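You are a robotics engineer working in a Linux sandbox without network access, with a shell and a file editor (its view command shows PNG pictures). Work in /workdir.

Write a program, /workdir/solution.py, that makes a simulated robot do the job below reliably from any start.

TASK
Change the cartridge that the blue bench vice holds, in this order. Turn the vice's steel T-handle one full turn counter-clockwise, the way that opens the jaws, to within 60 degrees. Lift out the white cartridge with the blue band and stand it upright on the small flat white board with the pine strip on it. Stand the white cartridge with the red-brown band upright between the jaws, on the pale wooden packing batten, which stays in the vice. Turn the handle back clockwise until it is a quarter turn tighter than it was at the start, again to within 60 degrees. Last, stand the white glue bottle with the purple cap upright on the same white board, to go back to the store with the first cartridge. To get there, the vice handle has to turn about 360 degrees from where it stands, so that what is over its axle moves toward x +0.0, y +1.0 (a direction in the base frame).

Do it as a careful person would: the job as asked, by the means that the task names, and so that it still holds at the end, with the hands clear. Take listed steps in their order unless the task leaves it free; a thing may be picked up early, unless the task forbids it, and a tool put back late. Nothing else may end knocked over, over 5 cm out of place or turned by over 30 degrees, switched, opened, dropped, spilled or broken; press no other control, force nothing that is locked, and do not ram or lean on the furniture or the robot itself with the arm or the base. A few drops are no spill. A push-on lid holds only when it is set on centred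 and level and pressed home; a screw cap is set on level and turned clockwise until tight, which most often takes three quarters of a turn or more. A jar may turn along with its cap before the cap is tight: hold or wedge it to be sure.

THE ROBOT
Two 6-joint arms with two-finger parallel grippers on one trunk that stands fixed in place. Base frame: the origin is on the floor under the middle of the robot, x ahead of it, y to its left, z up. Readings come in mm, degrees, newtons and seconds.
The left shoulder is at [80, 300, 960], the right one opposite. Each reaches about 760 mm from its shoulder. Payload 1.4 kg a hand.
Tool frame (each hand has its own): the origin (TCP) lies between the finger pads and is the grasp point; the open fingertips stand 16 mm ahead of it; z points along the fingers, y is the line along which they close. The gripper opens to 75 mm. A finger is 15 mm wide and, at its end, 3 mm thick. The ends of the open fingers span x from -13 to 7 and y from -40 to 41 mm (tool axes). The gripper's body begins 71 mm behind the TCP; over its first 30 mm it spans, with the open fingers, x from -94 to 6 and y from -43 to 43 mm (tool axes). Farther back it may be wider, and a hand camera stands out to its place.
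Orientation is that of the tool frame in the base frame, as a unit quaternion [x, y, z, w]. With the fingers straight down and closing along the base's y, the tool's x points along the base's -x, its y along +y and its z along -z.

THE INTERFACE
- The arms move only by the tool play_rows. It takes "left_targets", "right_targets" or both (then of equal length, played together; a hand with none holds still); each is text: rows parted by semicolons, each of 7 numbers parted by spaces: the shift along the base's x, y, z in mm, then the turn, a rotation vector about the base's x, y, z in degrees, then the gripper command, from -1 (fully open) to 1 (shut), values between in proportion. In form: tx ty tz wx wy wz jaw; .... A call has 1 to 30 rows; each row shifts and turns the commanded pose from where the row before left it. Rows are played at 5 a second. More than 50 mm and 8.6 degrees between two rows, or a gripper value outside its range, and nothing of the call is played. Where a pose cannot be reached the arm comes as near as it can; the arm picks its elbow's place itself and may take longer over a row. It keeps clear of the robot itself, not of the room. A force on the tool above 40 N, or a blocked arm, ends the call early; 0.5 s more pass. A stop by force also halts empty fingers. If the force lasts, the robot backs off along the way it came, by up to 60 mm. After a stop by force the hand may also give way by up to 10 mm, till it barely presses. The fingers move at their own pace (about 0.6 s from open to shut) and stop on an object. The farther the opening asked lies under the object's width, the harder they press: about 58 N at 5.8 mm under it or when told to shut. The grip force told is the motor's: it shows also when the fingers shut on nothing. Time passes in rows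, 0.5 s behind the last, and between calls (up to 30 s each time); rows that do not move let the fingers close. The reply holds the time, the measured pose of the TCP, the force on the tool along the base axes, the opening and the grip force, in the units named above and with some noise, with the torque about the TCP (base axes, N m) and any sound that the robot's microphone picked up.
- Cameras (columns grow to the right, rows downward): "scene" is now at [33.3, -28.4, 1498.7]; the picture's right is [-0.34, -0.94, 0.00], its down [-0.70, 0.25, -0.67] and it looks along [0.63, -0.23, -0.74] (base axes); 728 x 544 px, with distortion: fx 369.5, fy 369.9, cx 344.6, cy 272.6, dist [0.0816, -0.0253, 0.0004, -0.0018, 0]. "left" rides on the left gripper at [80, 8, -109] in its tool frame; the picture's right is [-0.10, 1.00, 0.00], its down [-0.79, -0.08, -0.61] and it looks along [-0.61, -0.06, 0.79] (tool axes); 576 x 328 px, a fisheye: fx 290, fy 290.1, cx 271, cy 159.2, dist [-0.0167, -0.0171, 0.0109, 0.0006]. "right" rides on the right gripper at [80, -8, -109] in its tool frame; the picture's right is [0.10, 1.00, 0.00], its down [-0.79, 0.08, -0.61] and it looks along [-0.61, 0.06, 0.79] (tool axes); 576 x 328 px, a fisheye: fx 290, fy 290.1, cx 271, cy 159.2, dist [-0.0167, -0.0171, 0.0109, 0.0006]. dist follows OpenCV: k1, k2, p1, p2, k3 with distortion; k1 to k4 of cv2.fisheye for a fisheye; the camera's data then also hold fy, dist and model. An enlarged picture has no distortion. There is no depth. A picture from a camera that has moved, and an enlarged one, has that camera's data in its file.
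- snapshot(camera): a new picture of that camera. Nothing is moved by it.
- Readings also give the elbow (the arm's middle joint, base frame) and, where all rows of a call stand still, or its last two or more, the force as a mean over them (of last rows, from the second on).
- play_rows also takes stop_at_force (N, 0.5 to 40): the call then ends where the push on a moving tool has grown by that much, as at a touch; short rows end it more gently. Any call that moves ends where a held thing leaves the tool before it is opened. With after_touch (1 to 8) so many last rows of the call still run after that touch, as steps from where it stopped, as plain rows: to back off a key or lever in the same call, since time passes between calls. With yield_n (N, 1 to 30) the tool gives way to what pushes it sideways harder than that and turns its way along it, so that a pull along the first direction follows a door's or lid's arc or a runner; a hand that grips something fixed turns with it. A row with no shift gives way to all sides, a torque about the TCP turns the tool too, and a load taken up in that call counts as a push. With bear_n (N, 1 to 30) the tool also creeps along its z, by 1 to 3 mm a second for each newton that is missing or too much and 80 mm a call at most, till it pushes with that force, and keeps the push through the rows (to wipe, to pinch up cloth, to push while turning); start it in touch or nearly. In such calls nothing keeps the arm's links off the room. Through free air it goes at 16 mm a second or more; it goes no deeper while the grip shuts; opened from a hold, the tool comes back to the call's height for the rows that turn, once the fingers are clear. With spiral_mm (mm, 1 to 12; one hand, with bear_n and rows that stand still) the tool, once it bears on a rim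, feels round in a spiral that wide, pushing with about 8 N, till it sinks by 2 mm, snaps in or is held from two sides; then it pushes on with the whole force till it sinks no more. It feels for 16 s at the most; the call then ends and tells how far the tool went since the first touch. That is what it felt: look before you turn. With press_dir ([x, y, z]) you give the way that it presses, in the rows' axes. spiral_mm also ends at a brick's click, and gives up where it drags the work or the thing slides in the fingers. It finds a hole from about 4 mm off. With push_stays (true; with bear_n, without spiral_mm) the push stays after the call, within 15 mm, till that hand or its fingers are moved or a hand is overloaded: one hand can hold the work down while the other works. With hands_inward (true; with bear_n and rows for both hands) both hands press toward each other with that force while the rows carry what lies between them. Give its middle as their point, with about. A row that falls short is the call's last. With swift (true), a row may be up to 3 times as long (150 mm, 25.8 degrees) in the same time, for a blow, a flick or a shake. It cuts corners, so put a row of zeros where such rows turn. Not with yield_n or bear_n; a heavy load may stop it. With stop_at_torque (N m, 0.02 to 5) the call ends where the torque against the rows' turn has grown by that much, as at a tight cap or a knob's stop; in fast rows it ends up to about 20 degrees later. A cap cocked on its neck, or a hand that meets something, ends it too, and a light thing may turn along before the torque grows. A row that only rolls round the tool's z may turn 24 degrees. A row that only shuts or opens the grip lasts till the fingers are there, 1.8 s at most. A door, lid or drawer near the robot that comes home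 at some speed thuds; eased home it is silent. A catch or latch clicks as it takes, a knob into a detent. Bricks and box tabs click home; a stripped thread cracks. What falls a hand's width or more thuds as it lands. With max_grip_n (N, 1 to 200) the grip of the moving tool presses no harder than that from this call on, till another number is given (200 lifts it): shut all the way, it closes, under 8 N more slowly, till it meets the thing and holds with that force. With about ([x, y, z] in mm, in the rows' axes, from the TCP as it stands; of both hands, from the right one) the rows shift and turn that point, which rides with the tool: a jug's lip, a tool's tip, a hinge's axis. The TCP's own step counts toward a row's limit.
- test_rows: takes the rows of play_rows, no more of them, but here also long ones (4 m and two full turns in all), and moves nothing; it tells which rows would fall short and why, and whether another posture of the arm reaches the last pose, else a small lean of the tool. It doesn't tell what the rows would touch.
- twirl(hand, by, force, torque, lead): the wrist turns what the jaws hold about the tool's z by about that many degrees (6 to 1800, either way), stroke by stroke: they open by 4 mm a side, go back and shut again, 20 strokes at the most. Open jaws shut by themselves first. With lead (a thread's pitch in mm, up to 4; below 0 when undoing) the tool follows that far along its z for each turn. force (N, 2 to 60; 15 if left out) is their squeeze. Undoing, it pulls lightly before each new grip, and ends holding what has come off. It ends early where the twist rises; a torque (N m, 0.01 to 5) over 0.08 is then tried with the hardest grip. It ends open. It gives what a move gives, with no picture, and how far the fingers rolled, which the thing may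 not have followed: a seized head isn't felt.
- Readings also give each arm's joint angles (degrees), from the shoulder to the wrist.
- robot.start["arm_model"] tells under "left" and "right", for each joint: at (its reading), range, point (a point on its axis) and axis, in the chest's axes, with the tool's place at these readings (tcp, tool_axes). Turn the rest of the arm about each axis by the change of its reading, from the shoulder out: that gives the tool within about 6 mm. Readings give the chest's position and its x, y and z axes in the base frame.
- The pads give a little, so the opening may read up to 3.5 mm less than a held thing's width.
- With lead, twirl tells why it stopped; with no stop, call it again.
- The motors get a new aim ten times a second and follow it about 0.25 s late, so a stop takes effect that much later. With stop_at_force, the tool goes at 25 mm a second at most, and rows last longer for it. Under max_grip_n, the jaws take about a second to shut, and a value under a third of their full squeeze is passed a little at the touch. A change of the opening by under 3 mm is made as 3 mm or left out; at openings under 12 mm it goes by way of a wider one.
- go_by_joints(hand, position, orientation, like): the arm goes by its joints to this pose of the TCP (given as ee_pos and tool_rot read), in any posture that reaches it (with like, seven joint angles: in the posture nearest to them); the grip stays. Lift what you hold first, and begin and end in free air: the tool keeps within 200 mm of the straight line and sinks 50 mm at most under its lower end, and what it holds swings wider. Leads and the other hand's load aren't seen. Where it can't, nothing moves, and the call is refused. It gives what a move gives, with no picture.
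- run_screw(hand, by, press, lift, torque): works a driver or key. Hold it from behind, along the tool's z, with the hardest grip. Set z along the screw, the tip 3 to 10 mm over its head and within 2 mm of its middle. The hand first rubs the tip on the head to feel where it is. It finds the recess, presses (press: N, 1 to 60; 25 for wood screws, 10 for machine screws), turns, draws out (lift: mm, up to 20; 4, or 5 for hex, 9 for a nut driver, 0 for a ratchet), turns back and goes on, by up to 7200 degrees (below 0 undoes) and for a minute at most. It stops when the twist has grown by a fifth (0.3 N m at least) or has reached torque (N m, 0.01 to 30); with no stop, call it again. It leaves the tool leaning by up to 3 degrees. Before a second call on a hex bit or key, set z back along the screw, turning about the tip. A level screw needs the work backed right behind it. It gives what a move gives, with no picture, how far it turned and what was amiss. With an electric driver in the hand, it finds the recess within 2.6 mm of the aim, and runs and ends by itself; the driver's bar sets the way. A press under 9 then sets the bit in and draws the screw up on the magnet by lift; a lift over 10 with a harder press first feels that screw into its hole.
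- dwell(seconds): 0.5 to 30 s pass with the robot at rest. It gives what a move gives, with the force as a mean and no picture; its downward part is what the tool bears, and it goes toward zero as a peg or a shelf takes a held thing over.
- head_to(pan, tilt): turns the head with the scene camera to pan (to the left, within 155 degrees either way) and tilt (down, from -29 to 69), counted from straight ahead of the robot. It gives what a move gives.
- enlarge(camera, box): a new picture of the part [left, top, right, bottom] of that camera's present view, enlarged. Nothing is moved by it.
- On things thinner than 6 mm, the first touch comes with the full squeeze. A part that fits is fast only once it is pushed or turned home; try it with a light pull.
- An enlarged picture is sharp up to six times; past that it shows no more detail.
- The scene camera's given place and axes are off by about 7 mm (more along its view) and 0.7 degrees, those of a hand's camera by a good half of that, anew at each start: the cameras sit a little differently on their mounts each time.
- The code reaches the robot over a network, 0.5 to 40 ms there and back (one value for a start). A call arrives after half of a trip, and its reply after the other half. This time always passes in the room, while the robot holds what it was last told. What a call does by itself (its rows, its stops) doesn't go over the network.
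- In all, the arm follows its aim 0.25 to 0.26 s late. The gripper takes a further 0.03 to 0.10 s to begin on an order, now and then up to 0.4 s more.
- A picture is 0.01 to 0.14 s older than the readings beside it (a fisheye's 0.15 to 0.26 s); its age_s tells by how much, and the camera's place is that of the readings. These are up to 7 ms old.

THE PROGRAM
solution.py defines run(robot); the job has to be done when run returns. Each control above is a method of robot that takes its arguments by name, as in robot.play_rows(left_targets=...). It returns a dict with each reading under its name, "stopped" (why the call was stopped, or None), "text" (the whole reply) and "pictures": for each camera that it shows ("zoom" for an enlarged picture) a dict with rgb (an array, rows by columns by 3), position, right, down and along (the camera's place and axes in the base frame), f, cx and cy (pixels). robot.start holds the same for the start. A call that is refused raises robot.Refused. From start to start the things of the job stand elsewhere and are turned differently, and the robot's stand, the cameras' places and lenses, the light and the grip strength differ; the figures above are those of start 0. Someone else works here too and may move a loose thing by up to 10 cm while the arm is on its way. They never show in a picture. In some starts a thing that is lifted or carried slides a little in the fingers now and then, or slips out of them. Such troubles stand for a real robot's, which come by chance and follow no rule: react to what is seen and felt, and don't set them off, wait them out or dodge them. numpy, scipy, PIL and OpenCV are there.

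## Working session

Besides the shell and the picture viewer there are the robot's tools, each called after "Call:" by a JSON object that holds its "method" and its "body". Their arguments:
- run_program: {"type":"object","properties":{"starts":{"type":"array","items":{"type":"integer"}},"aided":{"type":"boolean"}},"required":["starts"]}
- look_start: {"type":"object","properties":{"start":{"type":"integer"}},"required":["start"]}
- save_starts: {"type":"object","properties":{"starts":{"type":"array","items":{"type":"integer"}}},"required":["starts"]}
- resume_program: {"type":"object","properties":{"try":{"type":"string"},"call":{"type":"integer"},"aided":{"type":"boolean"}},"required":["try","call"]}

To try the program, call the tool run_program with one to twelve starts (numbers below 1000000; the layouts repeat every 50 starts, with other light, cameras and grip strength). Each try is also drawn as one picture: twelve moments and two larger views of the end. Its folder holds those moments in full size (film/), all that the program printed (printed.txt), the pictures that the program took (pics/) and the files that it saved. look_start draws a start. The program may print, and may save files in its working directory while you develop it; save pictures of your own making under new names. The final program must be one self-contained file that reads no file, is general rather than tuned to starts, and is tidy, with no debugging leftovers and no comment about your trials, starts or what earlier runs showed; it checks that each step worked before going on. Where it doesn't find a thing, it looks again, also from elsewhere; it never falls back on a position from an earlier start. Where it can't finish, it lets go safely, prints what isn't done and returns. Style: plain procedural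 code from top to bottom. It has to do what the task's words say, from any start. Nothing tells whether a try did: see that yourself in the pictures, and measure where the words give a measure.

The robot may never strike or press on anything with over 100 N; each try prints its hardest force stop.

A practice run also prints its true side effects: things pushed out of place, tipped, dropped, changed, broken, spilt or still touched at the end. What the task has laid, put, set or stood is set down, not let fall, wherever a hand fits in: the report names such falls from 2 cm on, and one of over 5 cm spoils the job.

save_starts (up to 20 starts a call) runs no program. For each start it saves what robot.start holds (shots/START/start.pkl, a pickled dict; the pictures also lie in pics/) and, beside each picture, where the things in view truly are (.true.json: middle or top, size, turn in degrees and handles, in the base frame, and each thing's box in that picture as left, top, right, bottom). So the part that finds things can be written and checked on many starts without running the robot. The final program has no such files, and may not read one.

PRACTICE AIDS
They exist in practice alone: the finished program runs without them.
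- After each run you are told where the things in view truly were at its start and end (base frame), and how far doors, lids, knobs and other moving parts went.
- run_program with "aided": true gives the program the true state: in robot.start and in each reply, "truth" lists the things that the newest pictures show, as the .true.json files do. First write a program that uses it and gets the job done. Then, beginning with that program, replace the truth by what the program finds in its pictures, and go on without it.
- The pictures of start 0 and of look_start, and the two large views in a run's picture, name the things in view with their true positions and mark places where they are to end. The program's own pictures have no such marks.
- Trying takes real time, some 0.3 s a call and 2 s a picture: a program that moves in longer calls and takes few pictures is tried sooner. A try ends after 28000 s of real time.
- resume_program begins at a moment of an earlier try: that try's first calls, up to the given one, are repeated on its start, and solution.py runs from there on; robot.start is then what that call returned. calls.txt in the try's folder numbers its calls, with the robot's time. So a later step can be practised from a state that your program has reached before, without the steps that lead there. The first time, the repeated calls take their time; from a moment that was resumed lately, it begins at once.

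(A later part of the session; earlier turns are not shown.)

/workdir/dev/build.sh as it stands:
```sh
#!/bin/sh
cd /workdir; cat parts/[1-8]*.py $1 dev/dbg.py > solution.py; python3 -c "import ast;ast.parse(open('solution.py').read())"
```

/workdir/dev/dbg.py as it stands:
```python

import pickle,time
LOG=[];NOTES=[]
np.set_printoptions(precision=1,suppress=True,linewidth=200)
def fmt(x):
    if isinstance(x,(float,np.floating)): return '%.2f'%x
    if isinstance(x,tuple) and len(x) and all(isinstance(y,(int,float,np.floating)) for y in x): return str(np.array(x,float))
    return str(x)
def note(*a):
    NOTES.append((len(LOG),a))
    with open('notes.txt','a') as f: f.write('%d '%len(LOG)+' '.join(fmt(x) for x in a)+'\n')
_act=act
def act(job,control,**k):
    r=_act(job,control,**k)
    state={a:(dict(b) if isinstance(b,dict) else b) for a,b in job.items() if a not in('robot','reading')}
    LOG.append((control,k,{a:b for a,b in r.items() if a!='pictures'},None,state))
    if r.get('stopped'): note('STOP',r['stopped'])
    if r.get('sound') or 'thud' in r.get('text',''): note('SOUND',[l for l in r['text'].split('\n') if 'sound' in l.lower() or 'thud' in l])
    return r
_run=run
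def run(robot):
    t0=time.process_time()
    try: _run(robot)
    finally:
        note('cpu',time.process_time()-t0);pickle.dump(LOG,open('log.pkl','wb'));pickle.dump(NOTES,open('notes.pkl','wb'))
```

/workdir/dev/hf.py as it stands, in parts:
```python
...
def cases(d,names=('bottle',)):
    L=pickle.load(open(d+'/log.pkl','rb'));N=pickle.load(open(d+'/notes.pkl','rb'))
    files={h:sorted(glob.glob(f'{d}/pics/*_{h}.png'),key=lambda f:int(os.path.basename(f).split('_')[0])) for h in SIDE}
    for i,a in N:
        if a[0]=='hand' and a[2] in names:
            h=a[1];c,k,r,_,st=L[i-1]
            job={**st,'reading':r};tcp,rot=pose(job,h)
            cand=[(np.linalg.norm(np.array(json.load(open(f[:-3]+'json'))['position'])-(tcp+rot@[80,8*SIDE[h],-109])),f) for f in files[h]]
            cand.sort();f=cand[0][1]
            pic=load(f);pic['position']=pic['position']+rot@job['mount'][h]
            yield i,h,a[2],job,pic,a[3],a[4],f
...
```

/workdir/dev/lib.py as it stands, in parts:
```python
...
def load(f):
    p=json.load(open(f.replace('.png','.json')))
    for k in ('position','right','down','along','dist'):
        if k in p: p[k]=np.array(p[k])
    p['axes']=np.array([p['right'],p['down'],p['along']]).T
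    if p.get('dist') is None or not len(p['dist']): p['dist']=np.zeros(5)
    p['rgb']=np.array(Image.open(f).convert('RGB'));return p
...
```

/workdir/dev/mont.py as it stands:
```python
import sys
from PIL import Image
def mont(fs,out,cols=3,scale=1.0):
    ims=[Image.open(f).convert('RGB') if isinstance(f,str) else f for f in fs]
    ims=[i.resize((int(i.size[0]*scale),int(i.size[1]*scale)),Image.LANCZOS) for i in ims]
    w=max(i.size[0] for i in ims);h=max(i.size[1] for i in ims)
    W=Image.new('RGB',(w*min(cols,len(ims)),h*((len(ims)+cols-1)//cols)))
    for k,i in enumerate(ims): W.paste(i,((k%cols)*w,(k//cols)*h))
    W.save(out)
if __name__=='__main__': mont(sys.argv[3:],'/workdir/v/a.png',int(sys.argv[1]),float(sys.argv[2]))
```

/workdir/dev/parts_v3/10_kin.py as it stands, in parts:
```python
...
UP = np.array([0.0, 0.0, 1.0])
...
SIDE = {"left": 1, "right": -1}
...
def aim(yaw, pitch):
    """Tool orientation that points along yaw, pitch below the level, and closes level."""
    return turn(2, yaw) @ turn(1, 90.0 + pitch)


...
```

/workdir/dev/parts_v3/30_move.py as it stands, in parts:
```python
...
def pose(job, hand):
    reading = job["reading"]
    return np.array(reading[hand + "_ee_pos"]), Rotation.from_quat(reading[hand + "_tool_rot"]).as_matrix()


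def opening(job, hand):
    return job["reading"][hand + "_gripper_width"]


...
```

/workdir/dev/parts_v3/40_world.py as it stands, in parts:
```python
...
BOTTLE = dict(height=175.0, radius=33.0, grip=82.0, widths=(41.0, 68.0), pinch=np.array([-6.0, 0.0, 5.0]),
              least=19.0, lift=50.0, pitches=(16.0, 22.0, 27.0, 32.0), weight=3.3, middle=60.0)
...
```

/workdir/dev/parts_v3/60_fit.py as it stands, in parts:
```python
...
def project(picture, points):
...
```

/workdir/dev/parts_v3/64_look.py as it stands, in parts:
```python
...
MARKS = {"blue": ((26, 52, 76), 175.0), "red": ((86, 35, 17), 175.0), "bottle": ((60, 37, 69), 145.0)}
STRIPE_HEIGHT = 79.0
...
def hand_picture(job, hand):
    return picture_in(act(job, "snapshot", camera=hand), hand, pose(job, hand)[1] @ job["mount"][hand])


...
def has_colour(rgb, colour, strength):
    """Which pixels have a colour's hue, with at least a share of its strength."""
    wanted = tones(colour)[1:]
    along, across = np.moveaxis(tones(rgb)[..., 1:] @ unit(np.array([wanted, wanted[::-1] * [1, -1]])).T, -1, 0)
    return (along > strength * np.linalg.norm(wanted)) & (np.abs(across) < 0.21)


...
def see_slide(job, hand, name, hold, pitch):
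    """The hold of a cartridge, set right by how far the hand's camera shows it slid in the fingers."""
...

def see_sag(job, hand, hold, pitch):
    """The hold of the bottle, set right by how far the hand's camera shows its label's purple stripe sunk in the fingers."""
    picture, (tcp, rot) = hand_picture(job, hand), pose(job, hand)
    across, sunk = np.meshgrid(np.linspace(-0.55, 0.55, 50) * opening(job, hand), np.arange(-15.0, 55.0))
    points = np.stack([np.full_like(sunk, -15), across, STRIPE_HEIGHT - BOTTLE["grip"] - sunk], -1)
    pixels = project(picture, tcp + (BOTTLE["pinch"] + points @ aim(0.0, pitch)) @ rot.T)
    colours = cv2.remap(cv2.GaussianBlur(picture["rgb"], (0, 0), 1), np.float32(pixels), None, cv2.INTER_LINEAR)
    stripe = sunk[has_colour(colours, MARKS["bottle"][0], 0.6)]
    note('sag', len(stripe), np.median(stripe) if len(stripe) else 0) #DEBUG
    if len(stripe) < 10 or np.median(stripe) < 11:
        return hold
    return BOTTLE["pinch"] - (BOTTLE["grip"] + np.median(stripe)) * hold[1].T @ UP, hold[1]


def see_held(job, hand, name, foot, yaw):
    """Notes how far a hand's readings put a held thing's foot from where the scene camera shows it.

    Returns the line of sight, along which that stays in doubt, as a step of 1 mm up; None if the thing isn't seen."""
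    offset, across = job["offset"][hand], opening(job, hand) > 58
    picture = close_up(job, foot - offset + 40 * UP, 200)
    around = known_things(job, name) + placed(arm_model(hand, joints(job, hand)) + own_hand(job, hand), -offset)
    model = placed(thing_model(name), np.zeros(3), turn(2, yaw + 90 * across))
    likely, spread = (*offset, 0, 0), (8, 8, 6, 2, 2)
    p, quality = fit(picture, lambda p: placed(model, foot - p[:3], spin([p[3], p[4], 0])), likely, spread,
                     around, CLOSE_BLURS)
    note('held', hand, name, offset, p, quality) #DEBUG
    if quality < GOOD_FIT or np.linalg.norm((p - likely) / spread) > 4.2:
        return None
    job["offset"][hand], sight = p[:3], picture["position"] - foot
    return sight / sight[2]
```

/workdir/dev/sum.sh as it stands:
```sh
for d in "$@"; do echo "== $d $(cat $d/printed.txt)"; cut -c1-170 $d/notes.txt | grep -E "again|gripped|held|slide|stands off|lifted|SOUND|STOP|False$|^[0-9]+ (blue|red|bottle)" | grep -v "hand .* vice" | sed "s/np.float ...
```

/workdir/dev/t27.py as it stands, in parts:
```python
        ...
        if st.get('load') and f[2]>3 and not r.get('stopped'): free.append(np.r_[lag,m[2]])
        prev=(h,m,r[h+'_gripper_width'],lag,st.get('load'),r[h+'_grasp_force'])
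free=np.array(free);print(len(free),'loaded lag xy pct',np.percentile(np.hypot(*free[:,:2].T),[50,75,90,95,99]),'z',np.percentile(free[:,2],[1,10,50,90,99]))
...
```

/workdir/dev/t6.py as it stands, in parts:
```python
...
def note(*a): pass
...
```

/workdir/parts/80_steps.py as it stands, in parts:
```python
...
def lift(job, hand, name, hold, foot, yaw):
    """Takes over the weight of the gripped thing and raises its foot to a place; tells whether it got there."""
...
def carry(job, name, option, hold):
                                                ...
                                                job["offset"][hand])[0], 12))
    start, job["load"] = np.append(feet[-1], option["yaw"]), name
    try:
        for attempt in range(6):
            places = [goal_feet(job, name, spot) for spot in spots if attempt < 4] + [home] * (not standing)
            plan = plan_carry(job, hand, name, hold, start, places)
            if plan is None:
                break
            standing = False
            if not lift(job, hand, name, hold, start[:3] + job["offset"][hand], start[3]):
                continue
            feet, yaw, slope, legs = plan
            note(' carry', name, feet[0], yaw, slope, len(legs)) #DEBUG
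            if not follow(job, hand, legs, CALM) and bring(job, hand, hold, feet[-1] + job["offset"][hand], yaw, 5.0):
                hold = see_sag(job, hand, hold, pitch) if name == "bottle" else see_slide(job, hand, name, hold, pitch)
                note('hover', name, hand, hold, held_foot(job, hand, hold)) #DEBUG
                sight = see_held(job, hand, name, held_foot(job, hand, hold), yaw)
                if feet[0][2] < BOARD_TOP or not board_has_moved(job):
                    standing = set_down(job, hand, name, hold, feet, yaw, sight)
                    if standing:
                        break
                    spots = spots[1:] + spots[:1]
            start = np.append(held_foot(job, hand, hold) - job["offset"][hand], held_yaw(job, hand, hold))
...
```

View /workdir/v/a.png

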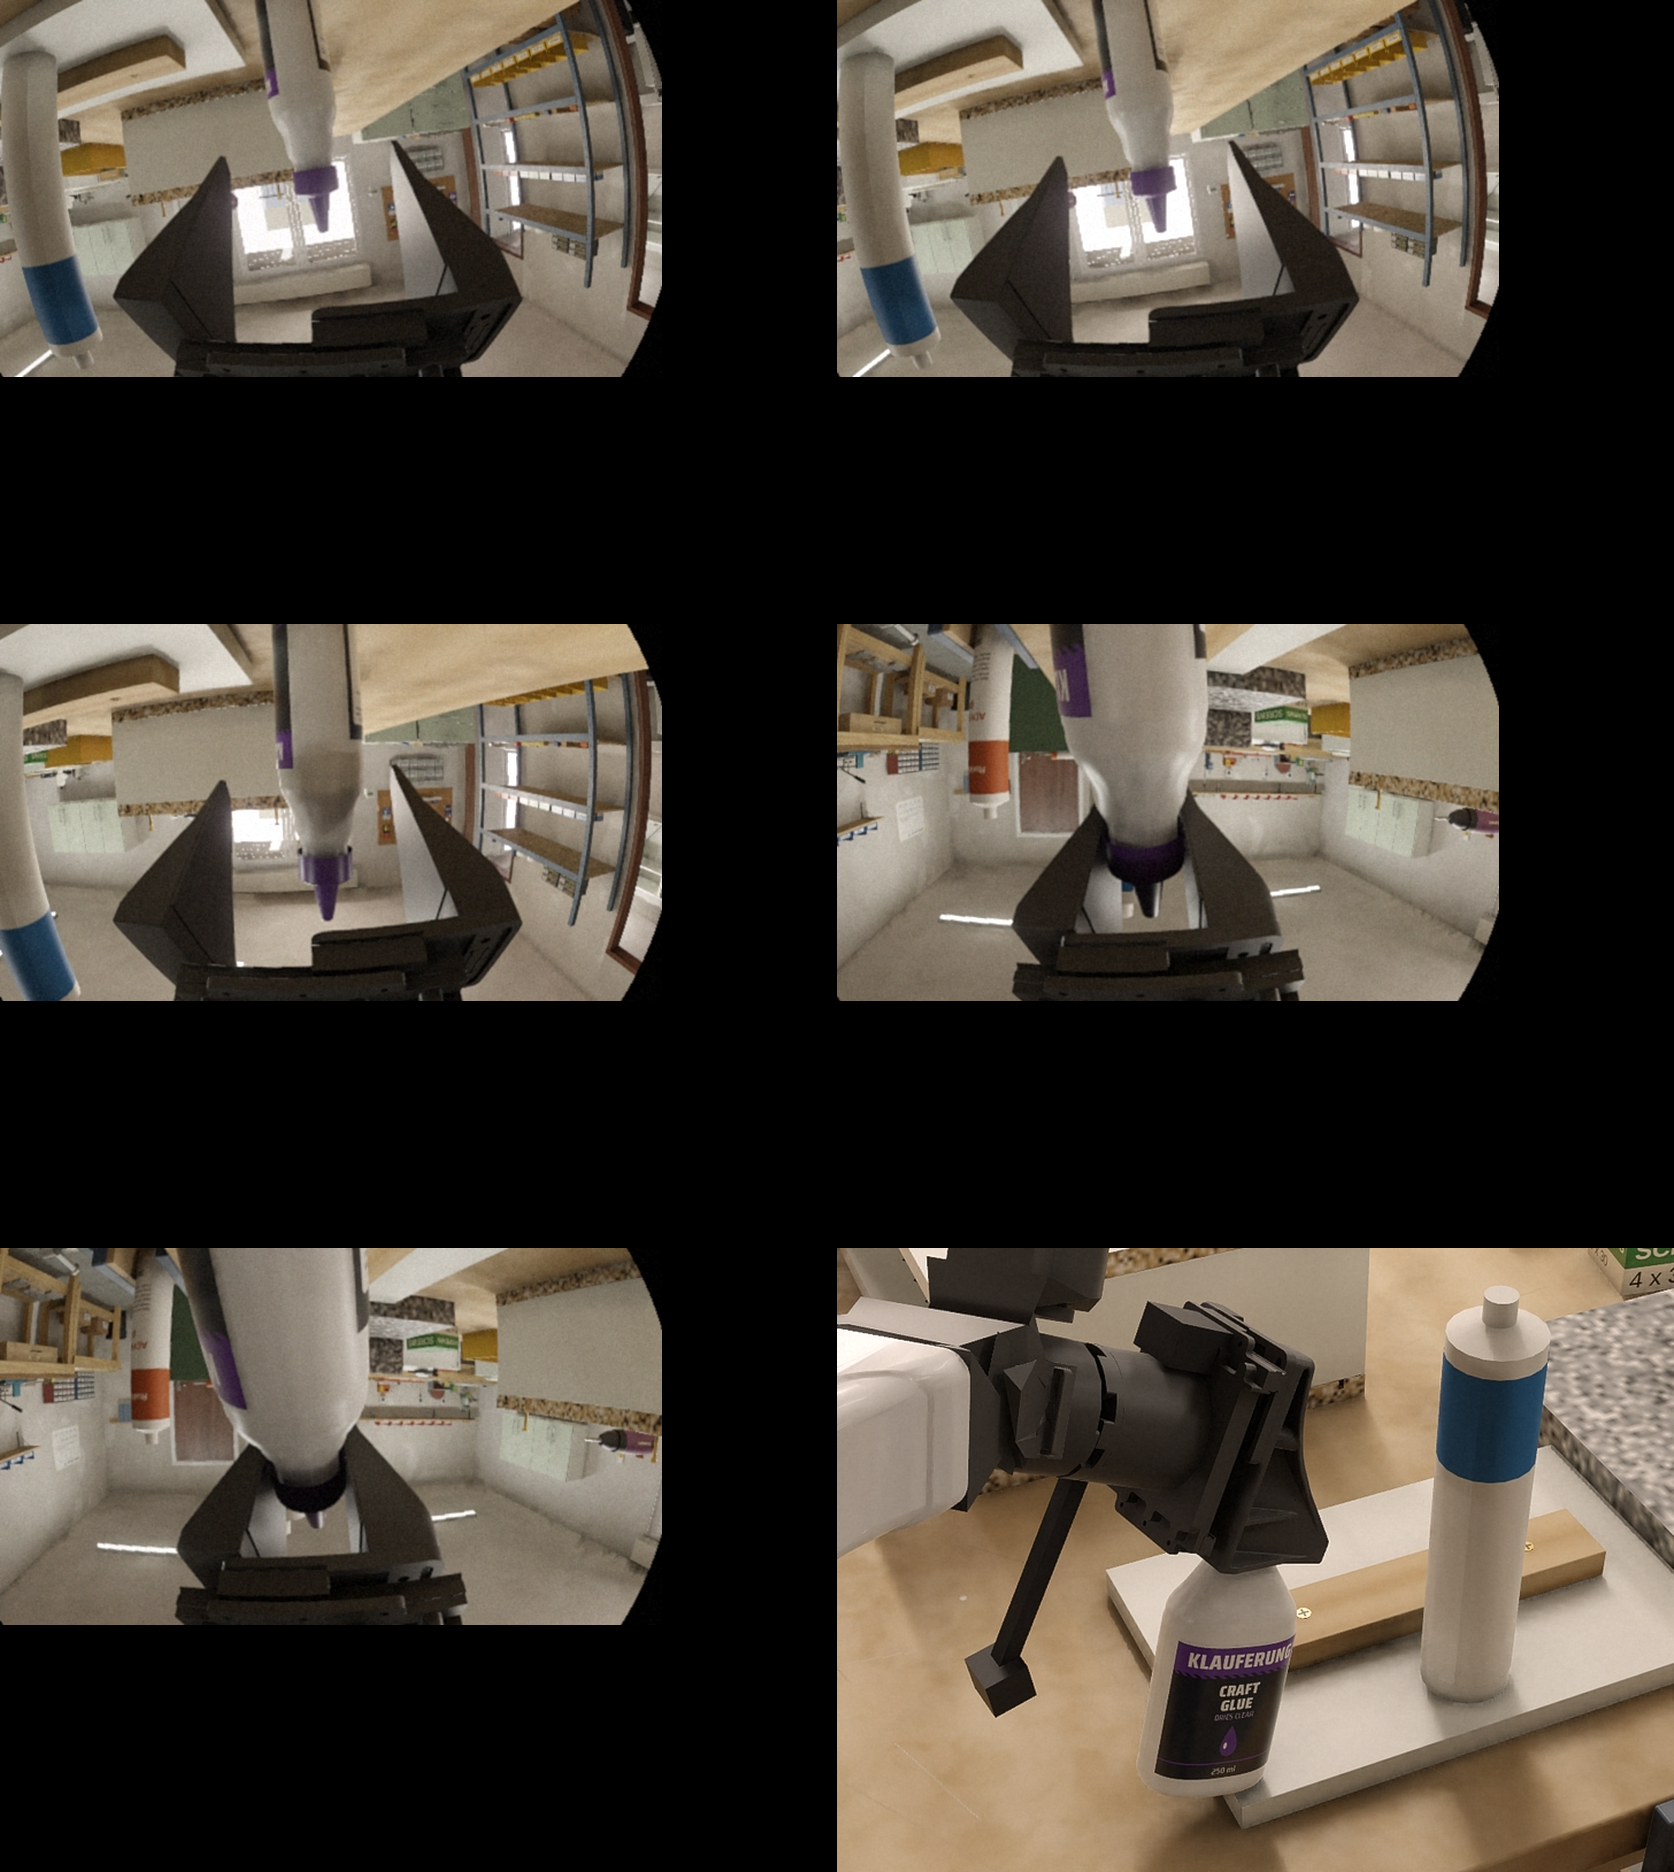

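```bash
cd /workdir; sed -i "s/job={\*\*st,'reading':r};tcp/r=[e[2] for e in L[:i] if 'time_s' in e[2]][-1];job={**st,'reading':r};tcp/" dev/hf.py; python3 dev/hf.py runs/052_start191 runs/052_start141 runs/052_start41 && echo ok
```

```text
ok
```

View /workdir/v/a.png

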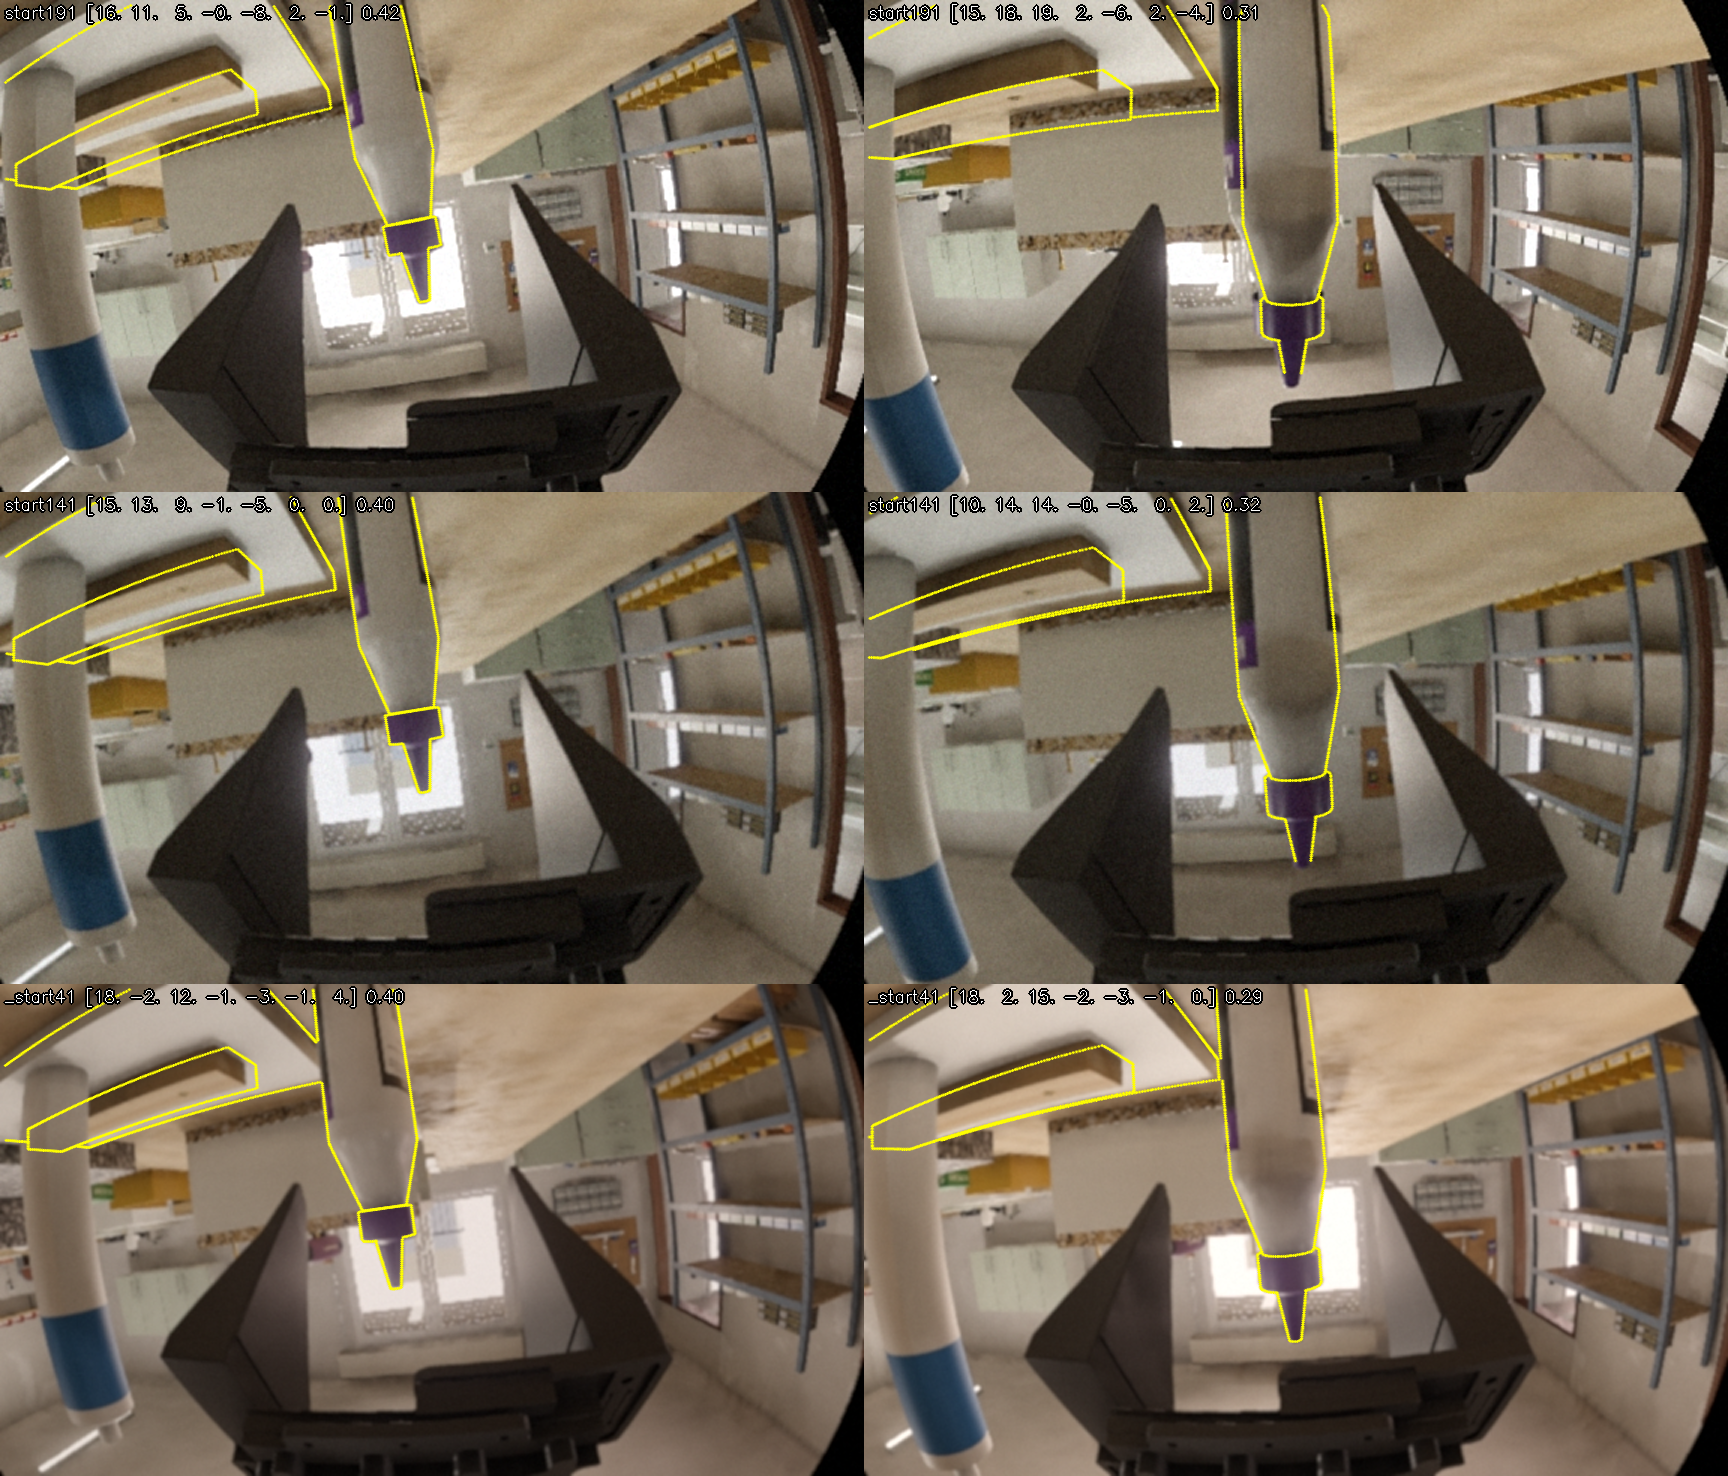

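```bash
cd /workdir; cat > dev/t31.py <<'E'
from lib import *
for d in sorted(glob.glob('runs/0[2-9]*_start*')):
    if not os.path.exists(d+'/log.pkl'): continue
    L=pickle.load(open(d+'/log.pkl','rb'))
    seq=[];last=None
    for i,e in enumerate(L):
        if len(e)<5 or 'time_s' not in e[2]: continue
        st=e[4];n=st.get('load')
        if not n: last=None;continue
        h=[h for h in SIDE if e[2][h+'_grasp_force']>20]
        if not h: continue
        h=h[0];w=e[2][h+'_gripper_width']
        if last is None:
            j=i-1
            while 'time_s' not in L[j][2]: j-=1
            last=L[j][2][h+'_gripper_width'];i0=i
        if abs(w-last)>1.5: seq.append(f"{n}@+{i-i0}({i+1}) {last}->{w}{' LEFT' if 'left the' in (e[2].get('stopped') or '') else ''}")
        last=w
    if seq: print(d[5:],'; '.join(seq),'|',open(d+'/printed.txt').read().replace('\n',' ')[:90])
E
python3 dev/t31.py
```

```text
027_start106 bottle@+0(232) 41.0->36.8 | 
027_start121 bottle@+11(336) 48.5->46.8 | 
032_start133 bottle@+1(311) 49.0->40.6 | 
032_start138 blue@+0(121) 45.1->0.0 LEFT | The blue-band cartridge has slipped out of the fingers. 
052_start191 bottle@+0(384) 36.8->26.6 LEFT | Stopped, as the glue bottle isn't seen standing anywhere. Not done: standing the glue bott
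```

```bash
cd /workdir; grep -l slipped runs/*/printed.txt | while read f; do echo "$f: $(cat $f | tr '\n' ' ' | cut -c1-200)"; done; ls runs | cut -d_ -f1 | uniq -c | tr '\n' ' '; for d in runs/0[2-9]*_start*; do [ -f $d/log.pkl ] || echo -n "${d#runs/} "; done
```

```text
runs/014_start11/printed.txt: The blue-band cartridge has slipped out of the fingers. 
runs/014_start12/printed.txt: The blue-band cartridge has slipped out of the fingers. 
runs/016_start22/printed.txt: The glue bottle has slipped out of the fingers. 
runs/026_start56/printed.txt: The blue-band cartridge has slipped out of the fingers. 
runs/027_start117/printed.txt: The blue-band cartridge has slipped out of the fingers. 
runs/032_start138/printed.txt: The blue-band cartridge has slipped out of the fingers. 
runs/032_start87/printed.txt: The blue-band cartridge has slipped out of the fingers. The red-band cartridge has slipped out of the fingers. The glue bottle has slipped out of the fingers. 
runs/033_start46/printed.txt: The blue-band cartridge has slipped out of the fingers. The glue bottle has slipped out of the fingers. Stopped, as the glue bottle isn't seen standing anywhere. Not done: standing the glue bottle on 
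runs/049_start73/printed.txt: The blue-band cartridge has slipped out of the fingers. 
      1 002       1 004       1 005       1 006       2 007       3 008      12 009       3 010       1 011       5 012       6 013       8 014       3 015      10 016       1 017       1 018       1 019       1 020       1 021       1 022       1 023      12 024       1 025       5 026       8 027      10 028       4 030       3 031      10 032      10 033       3 034       1 035       1 036       1 037       1 038       1 039       1 040       1 041       1 042       1 043       1 044       1 045       1 046       1 047       6 049       1 050       2 051       8 052 020_start19 021_start19 028_start30 028_start31 028_start32 028_start33 028_start34 028_start35 028_start36 028_start37 028_start38 028_start39 033_start40 033_start41 033_start42 033_start43 033_start44 033_start45 033_start46 033_start47 033_start48 033_start49 035_start40 036_start40 037_start40 038_start40 039_start40 040_start40 041_start40 042_start40 043_start40 044_start46 045_start41 046_start41 047_start40 050_start41 
```

```bash
cd /workdir; sed -n '/bottle {/,$p' runs/027_start106/notes.txt | cut -c1-170 | head -40; grep -h "gripped" runs/0[2-5]*_start*/notes.txt | awk '{print $3}' | sort -n | uniq -c | awk '{printf "%s:%s ",$2,$1}'
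```

```text
224 bottle {'merit': np.float64(37.11806282767004), 'hand': 'left', 'pitch': 34.0, 'yaw': np.float64(-71.08104112938011), 'slope': 34, 'spot': (-1, 105)}
226 hand left bottle [-0.3 -8.5 -1.1  0.5  3.6 -0.5 -0.6] 0.56 True
229 hand left bottle [-1.6 -7.4  0.2  0.1  3.7 -0.7 -0.7] 0.41 True
231   gripped 41.00 [ -8.6  45.1  62.7  41.7 -47.7  47. ] -71.08 86.90
233    lifted [-0.7 -0.8  0.5]
233  carry bottle [658.3  73.1 877. ] -21.44 35 2
235    off [-0.8  0.7 -0.8]
236 sag 29 40.00
236 hover bottle left (array([88.3,  7.3, 67.2]), array([[-0.6,  0. ,  0.8],
       [-0.1,  1. , -0. ],
       [-0.8, -0.1, -0.6]])) [642.7  65.7 882.2]
238 held left bottle [-1.6 -7.4  0.2] [  0.7 -28.4   9.4   9.8   0. ] 0.43
240 board [724.4 -31.8   0. ] [724.2 -31.8  -0. ] 0.63
244    off [-0.5  0.1 -2.9]
246    off [-0.6  0.9  2.4]
247    lower 18.93 10.80 1.32
248    lower 19.07 0.90 -0.66
248    stands off [-6.1  3.4 -5.4]
250    lifted [ 0.2 -0.3  4.1]
253    off [ 0.5 -2.1  0.6]
254    lower 19.88 4.10 1.32
255    lower 19.44 0.80 -0.66
255    stands off [-1.1 -0.5 -0.4]
260 board [724.4 -31.8   0. ] [724.7 -31.8   0. ] 0.66
262 stands blue [661.7 -84.4 877. ] [-1.3  0.2  0.7] 0.63 True
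264 stands red [ 515.6 -199.9  823. ] [0.2 0.1 7.2] 0.59 True
266 stands bottle [657.2  72.6 877. ] [-18.3 -15.  -23.3] 0.63 True
266 cpu 70.77
36.80:1 36.90:1 37.50:1 38.10:1 38.20:2 38.40:2 38.80:1 38.90:2 39.00:1 39.10:2 39.20:1 39.30:4 39.40:3 39.60:2 39.90:1 40.00:2 40.20:1 40.30:3 40.50:1 40.70:2 41.00:1 41.30:1 41.40:1 41.90:1 42.20:2 43.80:1 43.90:1 44.00:3 44.20:1 44.40:1 44.50:5 44.60:5 44.70:4 44.80:10 44.90:8 45.00:10 45.10:9 45.20:8 45.30:3 45.40:5 45.50:15 45.60:10 45.70:8 45.80:7 45.90:10 46.00:3 46.10:2 46.20:2 46.30:1 46.40:1 46.50:1 46.80:1 47.20:1 48.50:2 49.00:1 49.40:1 50.60:1 
```

```bash
cd /workdir; grep -E "gripped 3(6|7|8\.[0-2])" runs/0[2-5]*_start*/notes.txt | cut -c1-120; for f in $(grep -lE "gripped 3(6\.9|7|8\.[0-2])" runs/0[2-5]*_start*/notes.txt); do echo $f; grep -E "gripped|sag|hand .* bottle|held .* bottle" $f | cut -c1-120; done
```

```text
runs/024_start0/notes.txt:252   gripped 38.20 [ 15.3  33.7  85.5  18.1  51.4 -40.8] 77.09 90.96
runs/024_start24/notes.txt:266   gripped 38.20 [ 25.1   5.6 131.4 -19.  -18.1  11. ] 3.92 -0.04
runs/024_start25/notes.txt:255   gripped 36.90 [ -8.3  20.7 109.3  -1.8 -39.6  28.1] -55.57 122.58
runs/024_start73/notes.txt:287   gripped 37.50 [-23.5  17.8 121.5 -22.8  35.6 -17.2] 15.74 19.50
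runs/026_start67/notes.txt:264   gripped 38.10 [-16.8  60.6  45.1  13.7   8.5  -4.4] -6.99 178.82
runs/052_start191/notes.txt:383   gripped 36.80 [ -5.8  27.6  93.4   8.1  46.  -33.7] 49.01 49.80
runs/024_start0/notes.txt
94   gripped 45.50 [-19.6  -5.6 132.5 -16.3  -0.6   0.1] -20.14 89.64
136   gripped 45.10 [25.6 34.  66.6 19.3 -0.6  1. ] 24.35 90.03
243 hand right bottle [-14.9  27.   -3.7   6.   -4.6   0.6  -5.3] 0.48 True
247 hand right bottle [-15.9  23.4  10.8   6.5  -2.    1.3   0.8] 0.51 True
252   gripped 38.20 [ 15.3  33.7  85.5  18.1  51.4 -40.8] 77.09 90.96
257 sag 42 -11.00
259 held right bottle [-15.9  23.4  10.8] [-5.  17.4 20.7 -1.6  3.8] 0.57
runs/024_start24/notes.txt
112   gripped 44.80 [-31.3 -20.1 143.8 -10.6  -2.4   0.8] -33.91 0.31
157   gripped 46.00 [ 43.4  22.4  85.4  31.  -57.   43.9] -23.54 1.62
261 hand right bottle [ 3.7  7.5  4.6 -0.6  0.7  0.6 -1.5] 0.41 True
264 hand right bottle [11.   8.6  5.5  1.4 -1.5  1.7  2.2] 0.37 True
266   gripped 38.20 [ 25.1   5.6 131.4 -19.  -18.1  11. ] 3.92 -0.04
270 sag 41 -10.00
272 held right bottle [11.   8.6  5.5] [ 7.4 11.9 12.7  1.  -0.5] 0.52
runs/024_start25/notes.txt
98   gripped 45.00 [-29.3  50.2  75.1 -35.4 -10.8  -0.8] -39.81 125.05
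147   gripped 44.70 [ 62.6  44.4  69.6 -19.2 -11.7   2.1] 51.10 124.33
249 hand left bottle [ 6.2 -5.4 -7.1 -2.1 -4.   0.   1.1] 0.61 True
252 hand left bottle [ 9.8 -9.9 -0.2 -3.5 -4.2  0.2 -3. ] 0.51 True
255   gripped 36.90 [ -8.3  20.7 109.3  -1.8 -39.6  28.1] -55.57 122.58
259 sag 36 -12.00
261 held left bottle [ 9.8 -9.9 -0.2] [  6.8 -10.2  14.9  -0.4   2.6] 0.66
runs/024_start73/notes.txt
99   gripped 45.60 [ 15.1  40.7  91.8 -46.6  19.3  -2. ] 34.54 19.62
156   gripped 44.50 [  6.3  -7.7 138.3 -29.  -43.9   7.7] -38.16 20.48
279 hand left bottle [11.4 -3.1 -3.8  0.2  1.2  0.3  0.1] 0.42 True
282 hand left bottle [25.7  2.7  1.5 -0.6 -0.7  0.2 -0.1] 0.40 True
287   gripped 37.50 [-23.5  17.8 121.5 -22.8  35.6 -17.2] 15.74 19.50
291 sag 52 -9.00
293 held left bottle [25.7  2.7  1.5] [25.7  2.7  1.5  0.   0. ] 0.00
runs/026_start67/notes.txt
90   gripped 44.80 [ 11.1   4.7 127.9 -27.8  10.3  -3.7] 21.78 178.95
132   gripped 44.80 [ -1.   25.6  94.3  -9.6 -36.2  12.4] -39.34 -0.70
243 hand left bottle [ 25.1 -20.7 -10.8   1.8   2.1  -1.5   3.6] 0.44 True
259 hand left bottle [ 12.5  -9.9 -10.3   1.6   1.7  -1.    5.1] 0.40 True
261 hand left bottle [ 16.1 -10.   -6.    0.2   0.9  -1.   -1.7] 0.32 True
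264   gripped 38.10 [-16.8  60.6  45.1  13.7   8.5  -4.4] -6.99 178.82
269 sag 47 -11.00
271 held left bottle [ 16.1 -10.   -6. ] [ 11.1 -12.4   1.3   2.1  -1.7] 0.56
```

```bash
cd /workdir; python3 - <<'E'
p='parts/64_look.py'
s=open(p).read()
a=s.index('def see_sag'); b=s.index('def see_held')
s=s[:a]+'''def see_sag(job, hand, hold, pitch):
    """The hold of the bottle, set right by how far it has sunk in the fingers.

    The hand's camera shows that by the label's purple stripe, and the opening does once it hangs by shoulder or cap."""
    picture, (tcp, rot), width = hand_picture(job, hand), pose(job, hand), opening(job, hand)
    across, sunk = np.meshgrid(np.linspace(-0.55, 0.55, 50) * max(width, 42), np.arange(-15.0, 55.0))
    points = np.stack([np.full_like(sunk, -15), across, STRIPE_HEIGHT - BOTTLE["grip"] - sunk], -1)
    pixels = project(picture, tcp + (BOTTLE["pinch"] + points @ aim(0.0, pitch)) @ rot.T)
    colours = cv2.remap(cv2.GaussianBlur(picture["rgb"], (0, 0), 1), np.float32(pixels), None, cv2.INTER_LINEAR)
    stripe = sunk[has_colour(colours, MARKS["bottle"][0], 0.6)]
    note('sag', len(stripe), np.median(stripe) if len(stripe) else 0, width) #DEBUG
    sag = np.interp(width, (27, 35), (50, 32)) if width < 35 else np.median(stripe) if len(stripe) >= 10 else 0.0
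    return hold if sag < 11 else (BOTTLE["pinch"] - (BOTTLE["grip"] + sag) * hold[1].T @ UP, hold[1])


def see_hold(job, hand, name, hold, pitch):
    return see_sag(job, hand, hold, pitch) if name == "bottle" else see_slide(job, hand, name, hold, pitch)


'''+s[b:]
open(p,'w').write(s)
p='parts/80_steps.py'
s=open(p).read()
s=s.replace('''            standing = False
            if not lift(job, hand, name, hold, start[:3] + job["offset"][hand], start[3]):
                continue
''','''            standing, lifted = False, lift(job, hand, name, hold, start[:3] + job["offset"][hand], start[3])
            planned, hold = hold, see_hold(job, hand, name, hold, pitch)
            if not lifted or np.linalg.norm(hold[0] - planned[0]) > 15:
                continue
''')
s=s.replace('''hold = see_sag(job, hand, hold, pitch) if name == "bottle" else see_slide(job, hand, name, hold, pitch)''','''hold = see_hold(job, hand, name, hold, pitch)''')
open(p,'w').write(s)
E
sed -n '/^def carry(/,/^def in_place/p' parts/80_steps.py; grep -h "slide" runs/0[2-5]*_start*/notes.txt | python3 -c "
import sys,re,numpy as np
R=[]
for l in sys.stdin:
    v=[float(x) for x in re.search(r'\[(.*)\]',l).group(1).split()];R.append(v+[float(l.split()[-1])])
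R=np.array(R);np.set_printoptions(precision=2,suppress=True)
print(len(R));print(np.percentile(R,[0,2,10,50,90,98,100],axis=0))
print(R[np.hypot(R[:,0],R[:,2])>8])"
```

```text
def carry(job, name, option, hold):
    """Takes the gripped thing to its goal and lets go of it there; if it won't stand there, where it came from."""
    hand, pitch, slope, feet = option["hand"], option["pitch"], option["slope"], lift_feet(name, job["foot"].pop(name))
    home, standing = goal_feet(job, name, SLOT_SPOTS[0]) if name == "blue" else feet, True
    spots = sorted({option["spot"], *GOALS[name]}, key=lambda spot: np.abs(np.subtract(spot, option["spot"])) @ [100, 1])
    spots.sort(key=lambda spot: -min(put_stance(job, hand, name, hold, goal_feet(job, name, spot),
                                                job["offset"][hand])[0], 12))
    start, job["load"] = np.append(feet[-1], option["yaw"]), name
    try:
        for attempt in range(6):
            places = [goal_feet(job, name, spot) for spot in spots if attempt < 4] + [home] * (not standing)
            plan = plan_carry(job, hand, name, hold, start, places)
            if plan is None:
                break
            standing, lifted = False, lift(job, hand, name, hold, start[:3] + job["offset"][hand], start[3])
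            planned, hold = hold, see_hold(job, hand, name, hold, pitch)
            if not lifted or np.linalg.norm(hold[0] - planned[0]) > 15:
                continue
            feet, yaw, slope, legs = plan
            note(' carry', name, feet[0], yaw, slope, len(legs)) #DEBUG
            if not follow(job, hand, legs, CALM) and bring(job, hand, hold, feet[-1] + job["offset"][hand], yaw, 5.0):
                hold = see_hold(job, hand, name, hold, pitch)
                note('hover', name, hand, hold, held_foot(job, hand, hold)) #DEBUG
                sight = see_held(job, hand, name, held_foot(job, hand, hold), yaw)
                if feet[0][2] < BOARD_TOP or not board_has_moved(job):
                    standing = set_down(job, hand, name, hold, feet, yaw, sight)
                    if standing:
                        break
                    spots = spots[1:] + spots[:1]
            start = np.append(held_foot(job, hand, hold) - job["offset"][hand], held_yaw(job, hand, hold))
            start[2] = max(start[2], feet[-1][2])
    except Slipped:
        print(f"The {TITLE[name]} has slipped out of the fingers.")
        standing = opening(job, hand) < 8
    job["load"] = None
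    if not standing:
        lower_until_standing(job, hand, LOOSE[name]["weight"], 100.0)
    let_go(job, hand, name, hold, slope)


def in_place(job, name):
129
[[-9.1  -1.8  -5.4  -1.5  -3.6   0.39]
 [-5.93 -1.39 -4.63 -0.84 -1.44  0.4 ]
 [-4.82 -0.6  -2.12 -0.42 -0.62  0.42]
 [-1.9   0.1   0.    0.1   0.5   0.49]
 [ 0.    0.82  1.4   0.7   1.8   0.6 ]
 [ 1.99  1.44  3.2   1.    2.2   0.64]
 [ 3.1   2.4   7.9   1.4   3.8   0.65]]
[[-6.1  -0.2   7.9  -0.4  -0.8   0.5 ]
 [-7.9   0.2  -5.3   0.1  -0.1   0.6 ]
 [-9.1   0.2  -0.2  -0.   -0.3   0.48]]
```

```bash
cd /workdir; sh dev/build.sh
```

```text
(no output)
```

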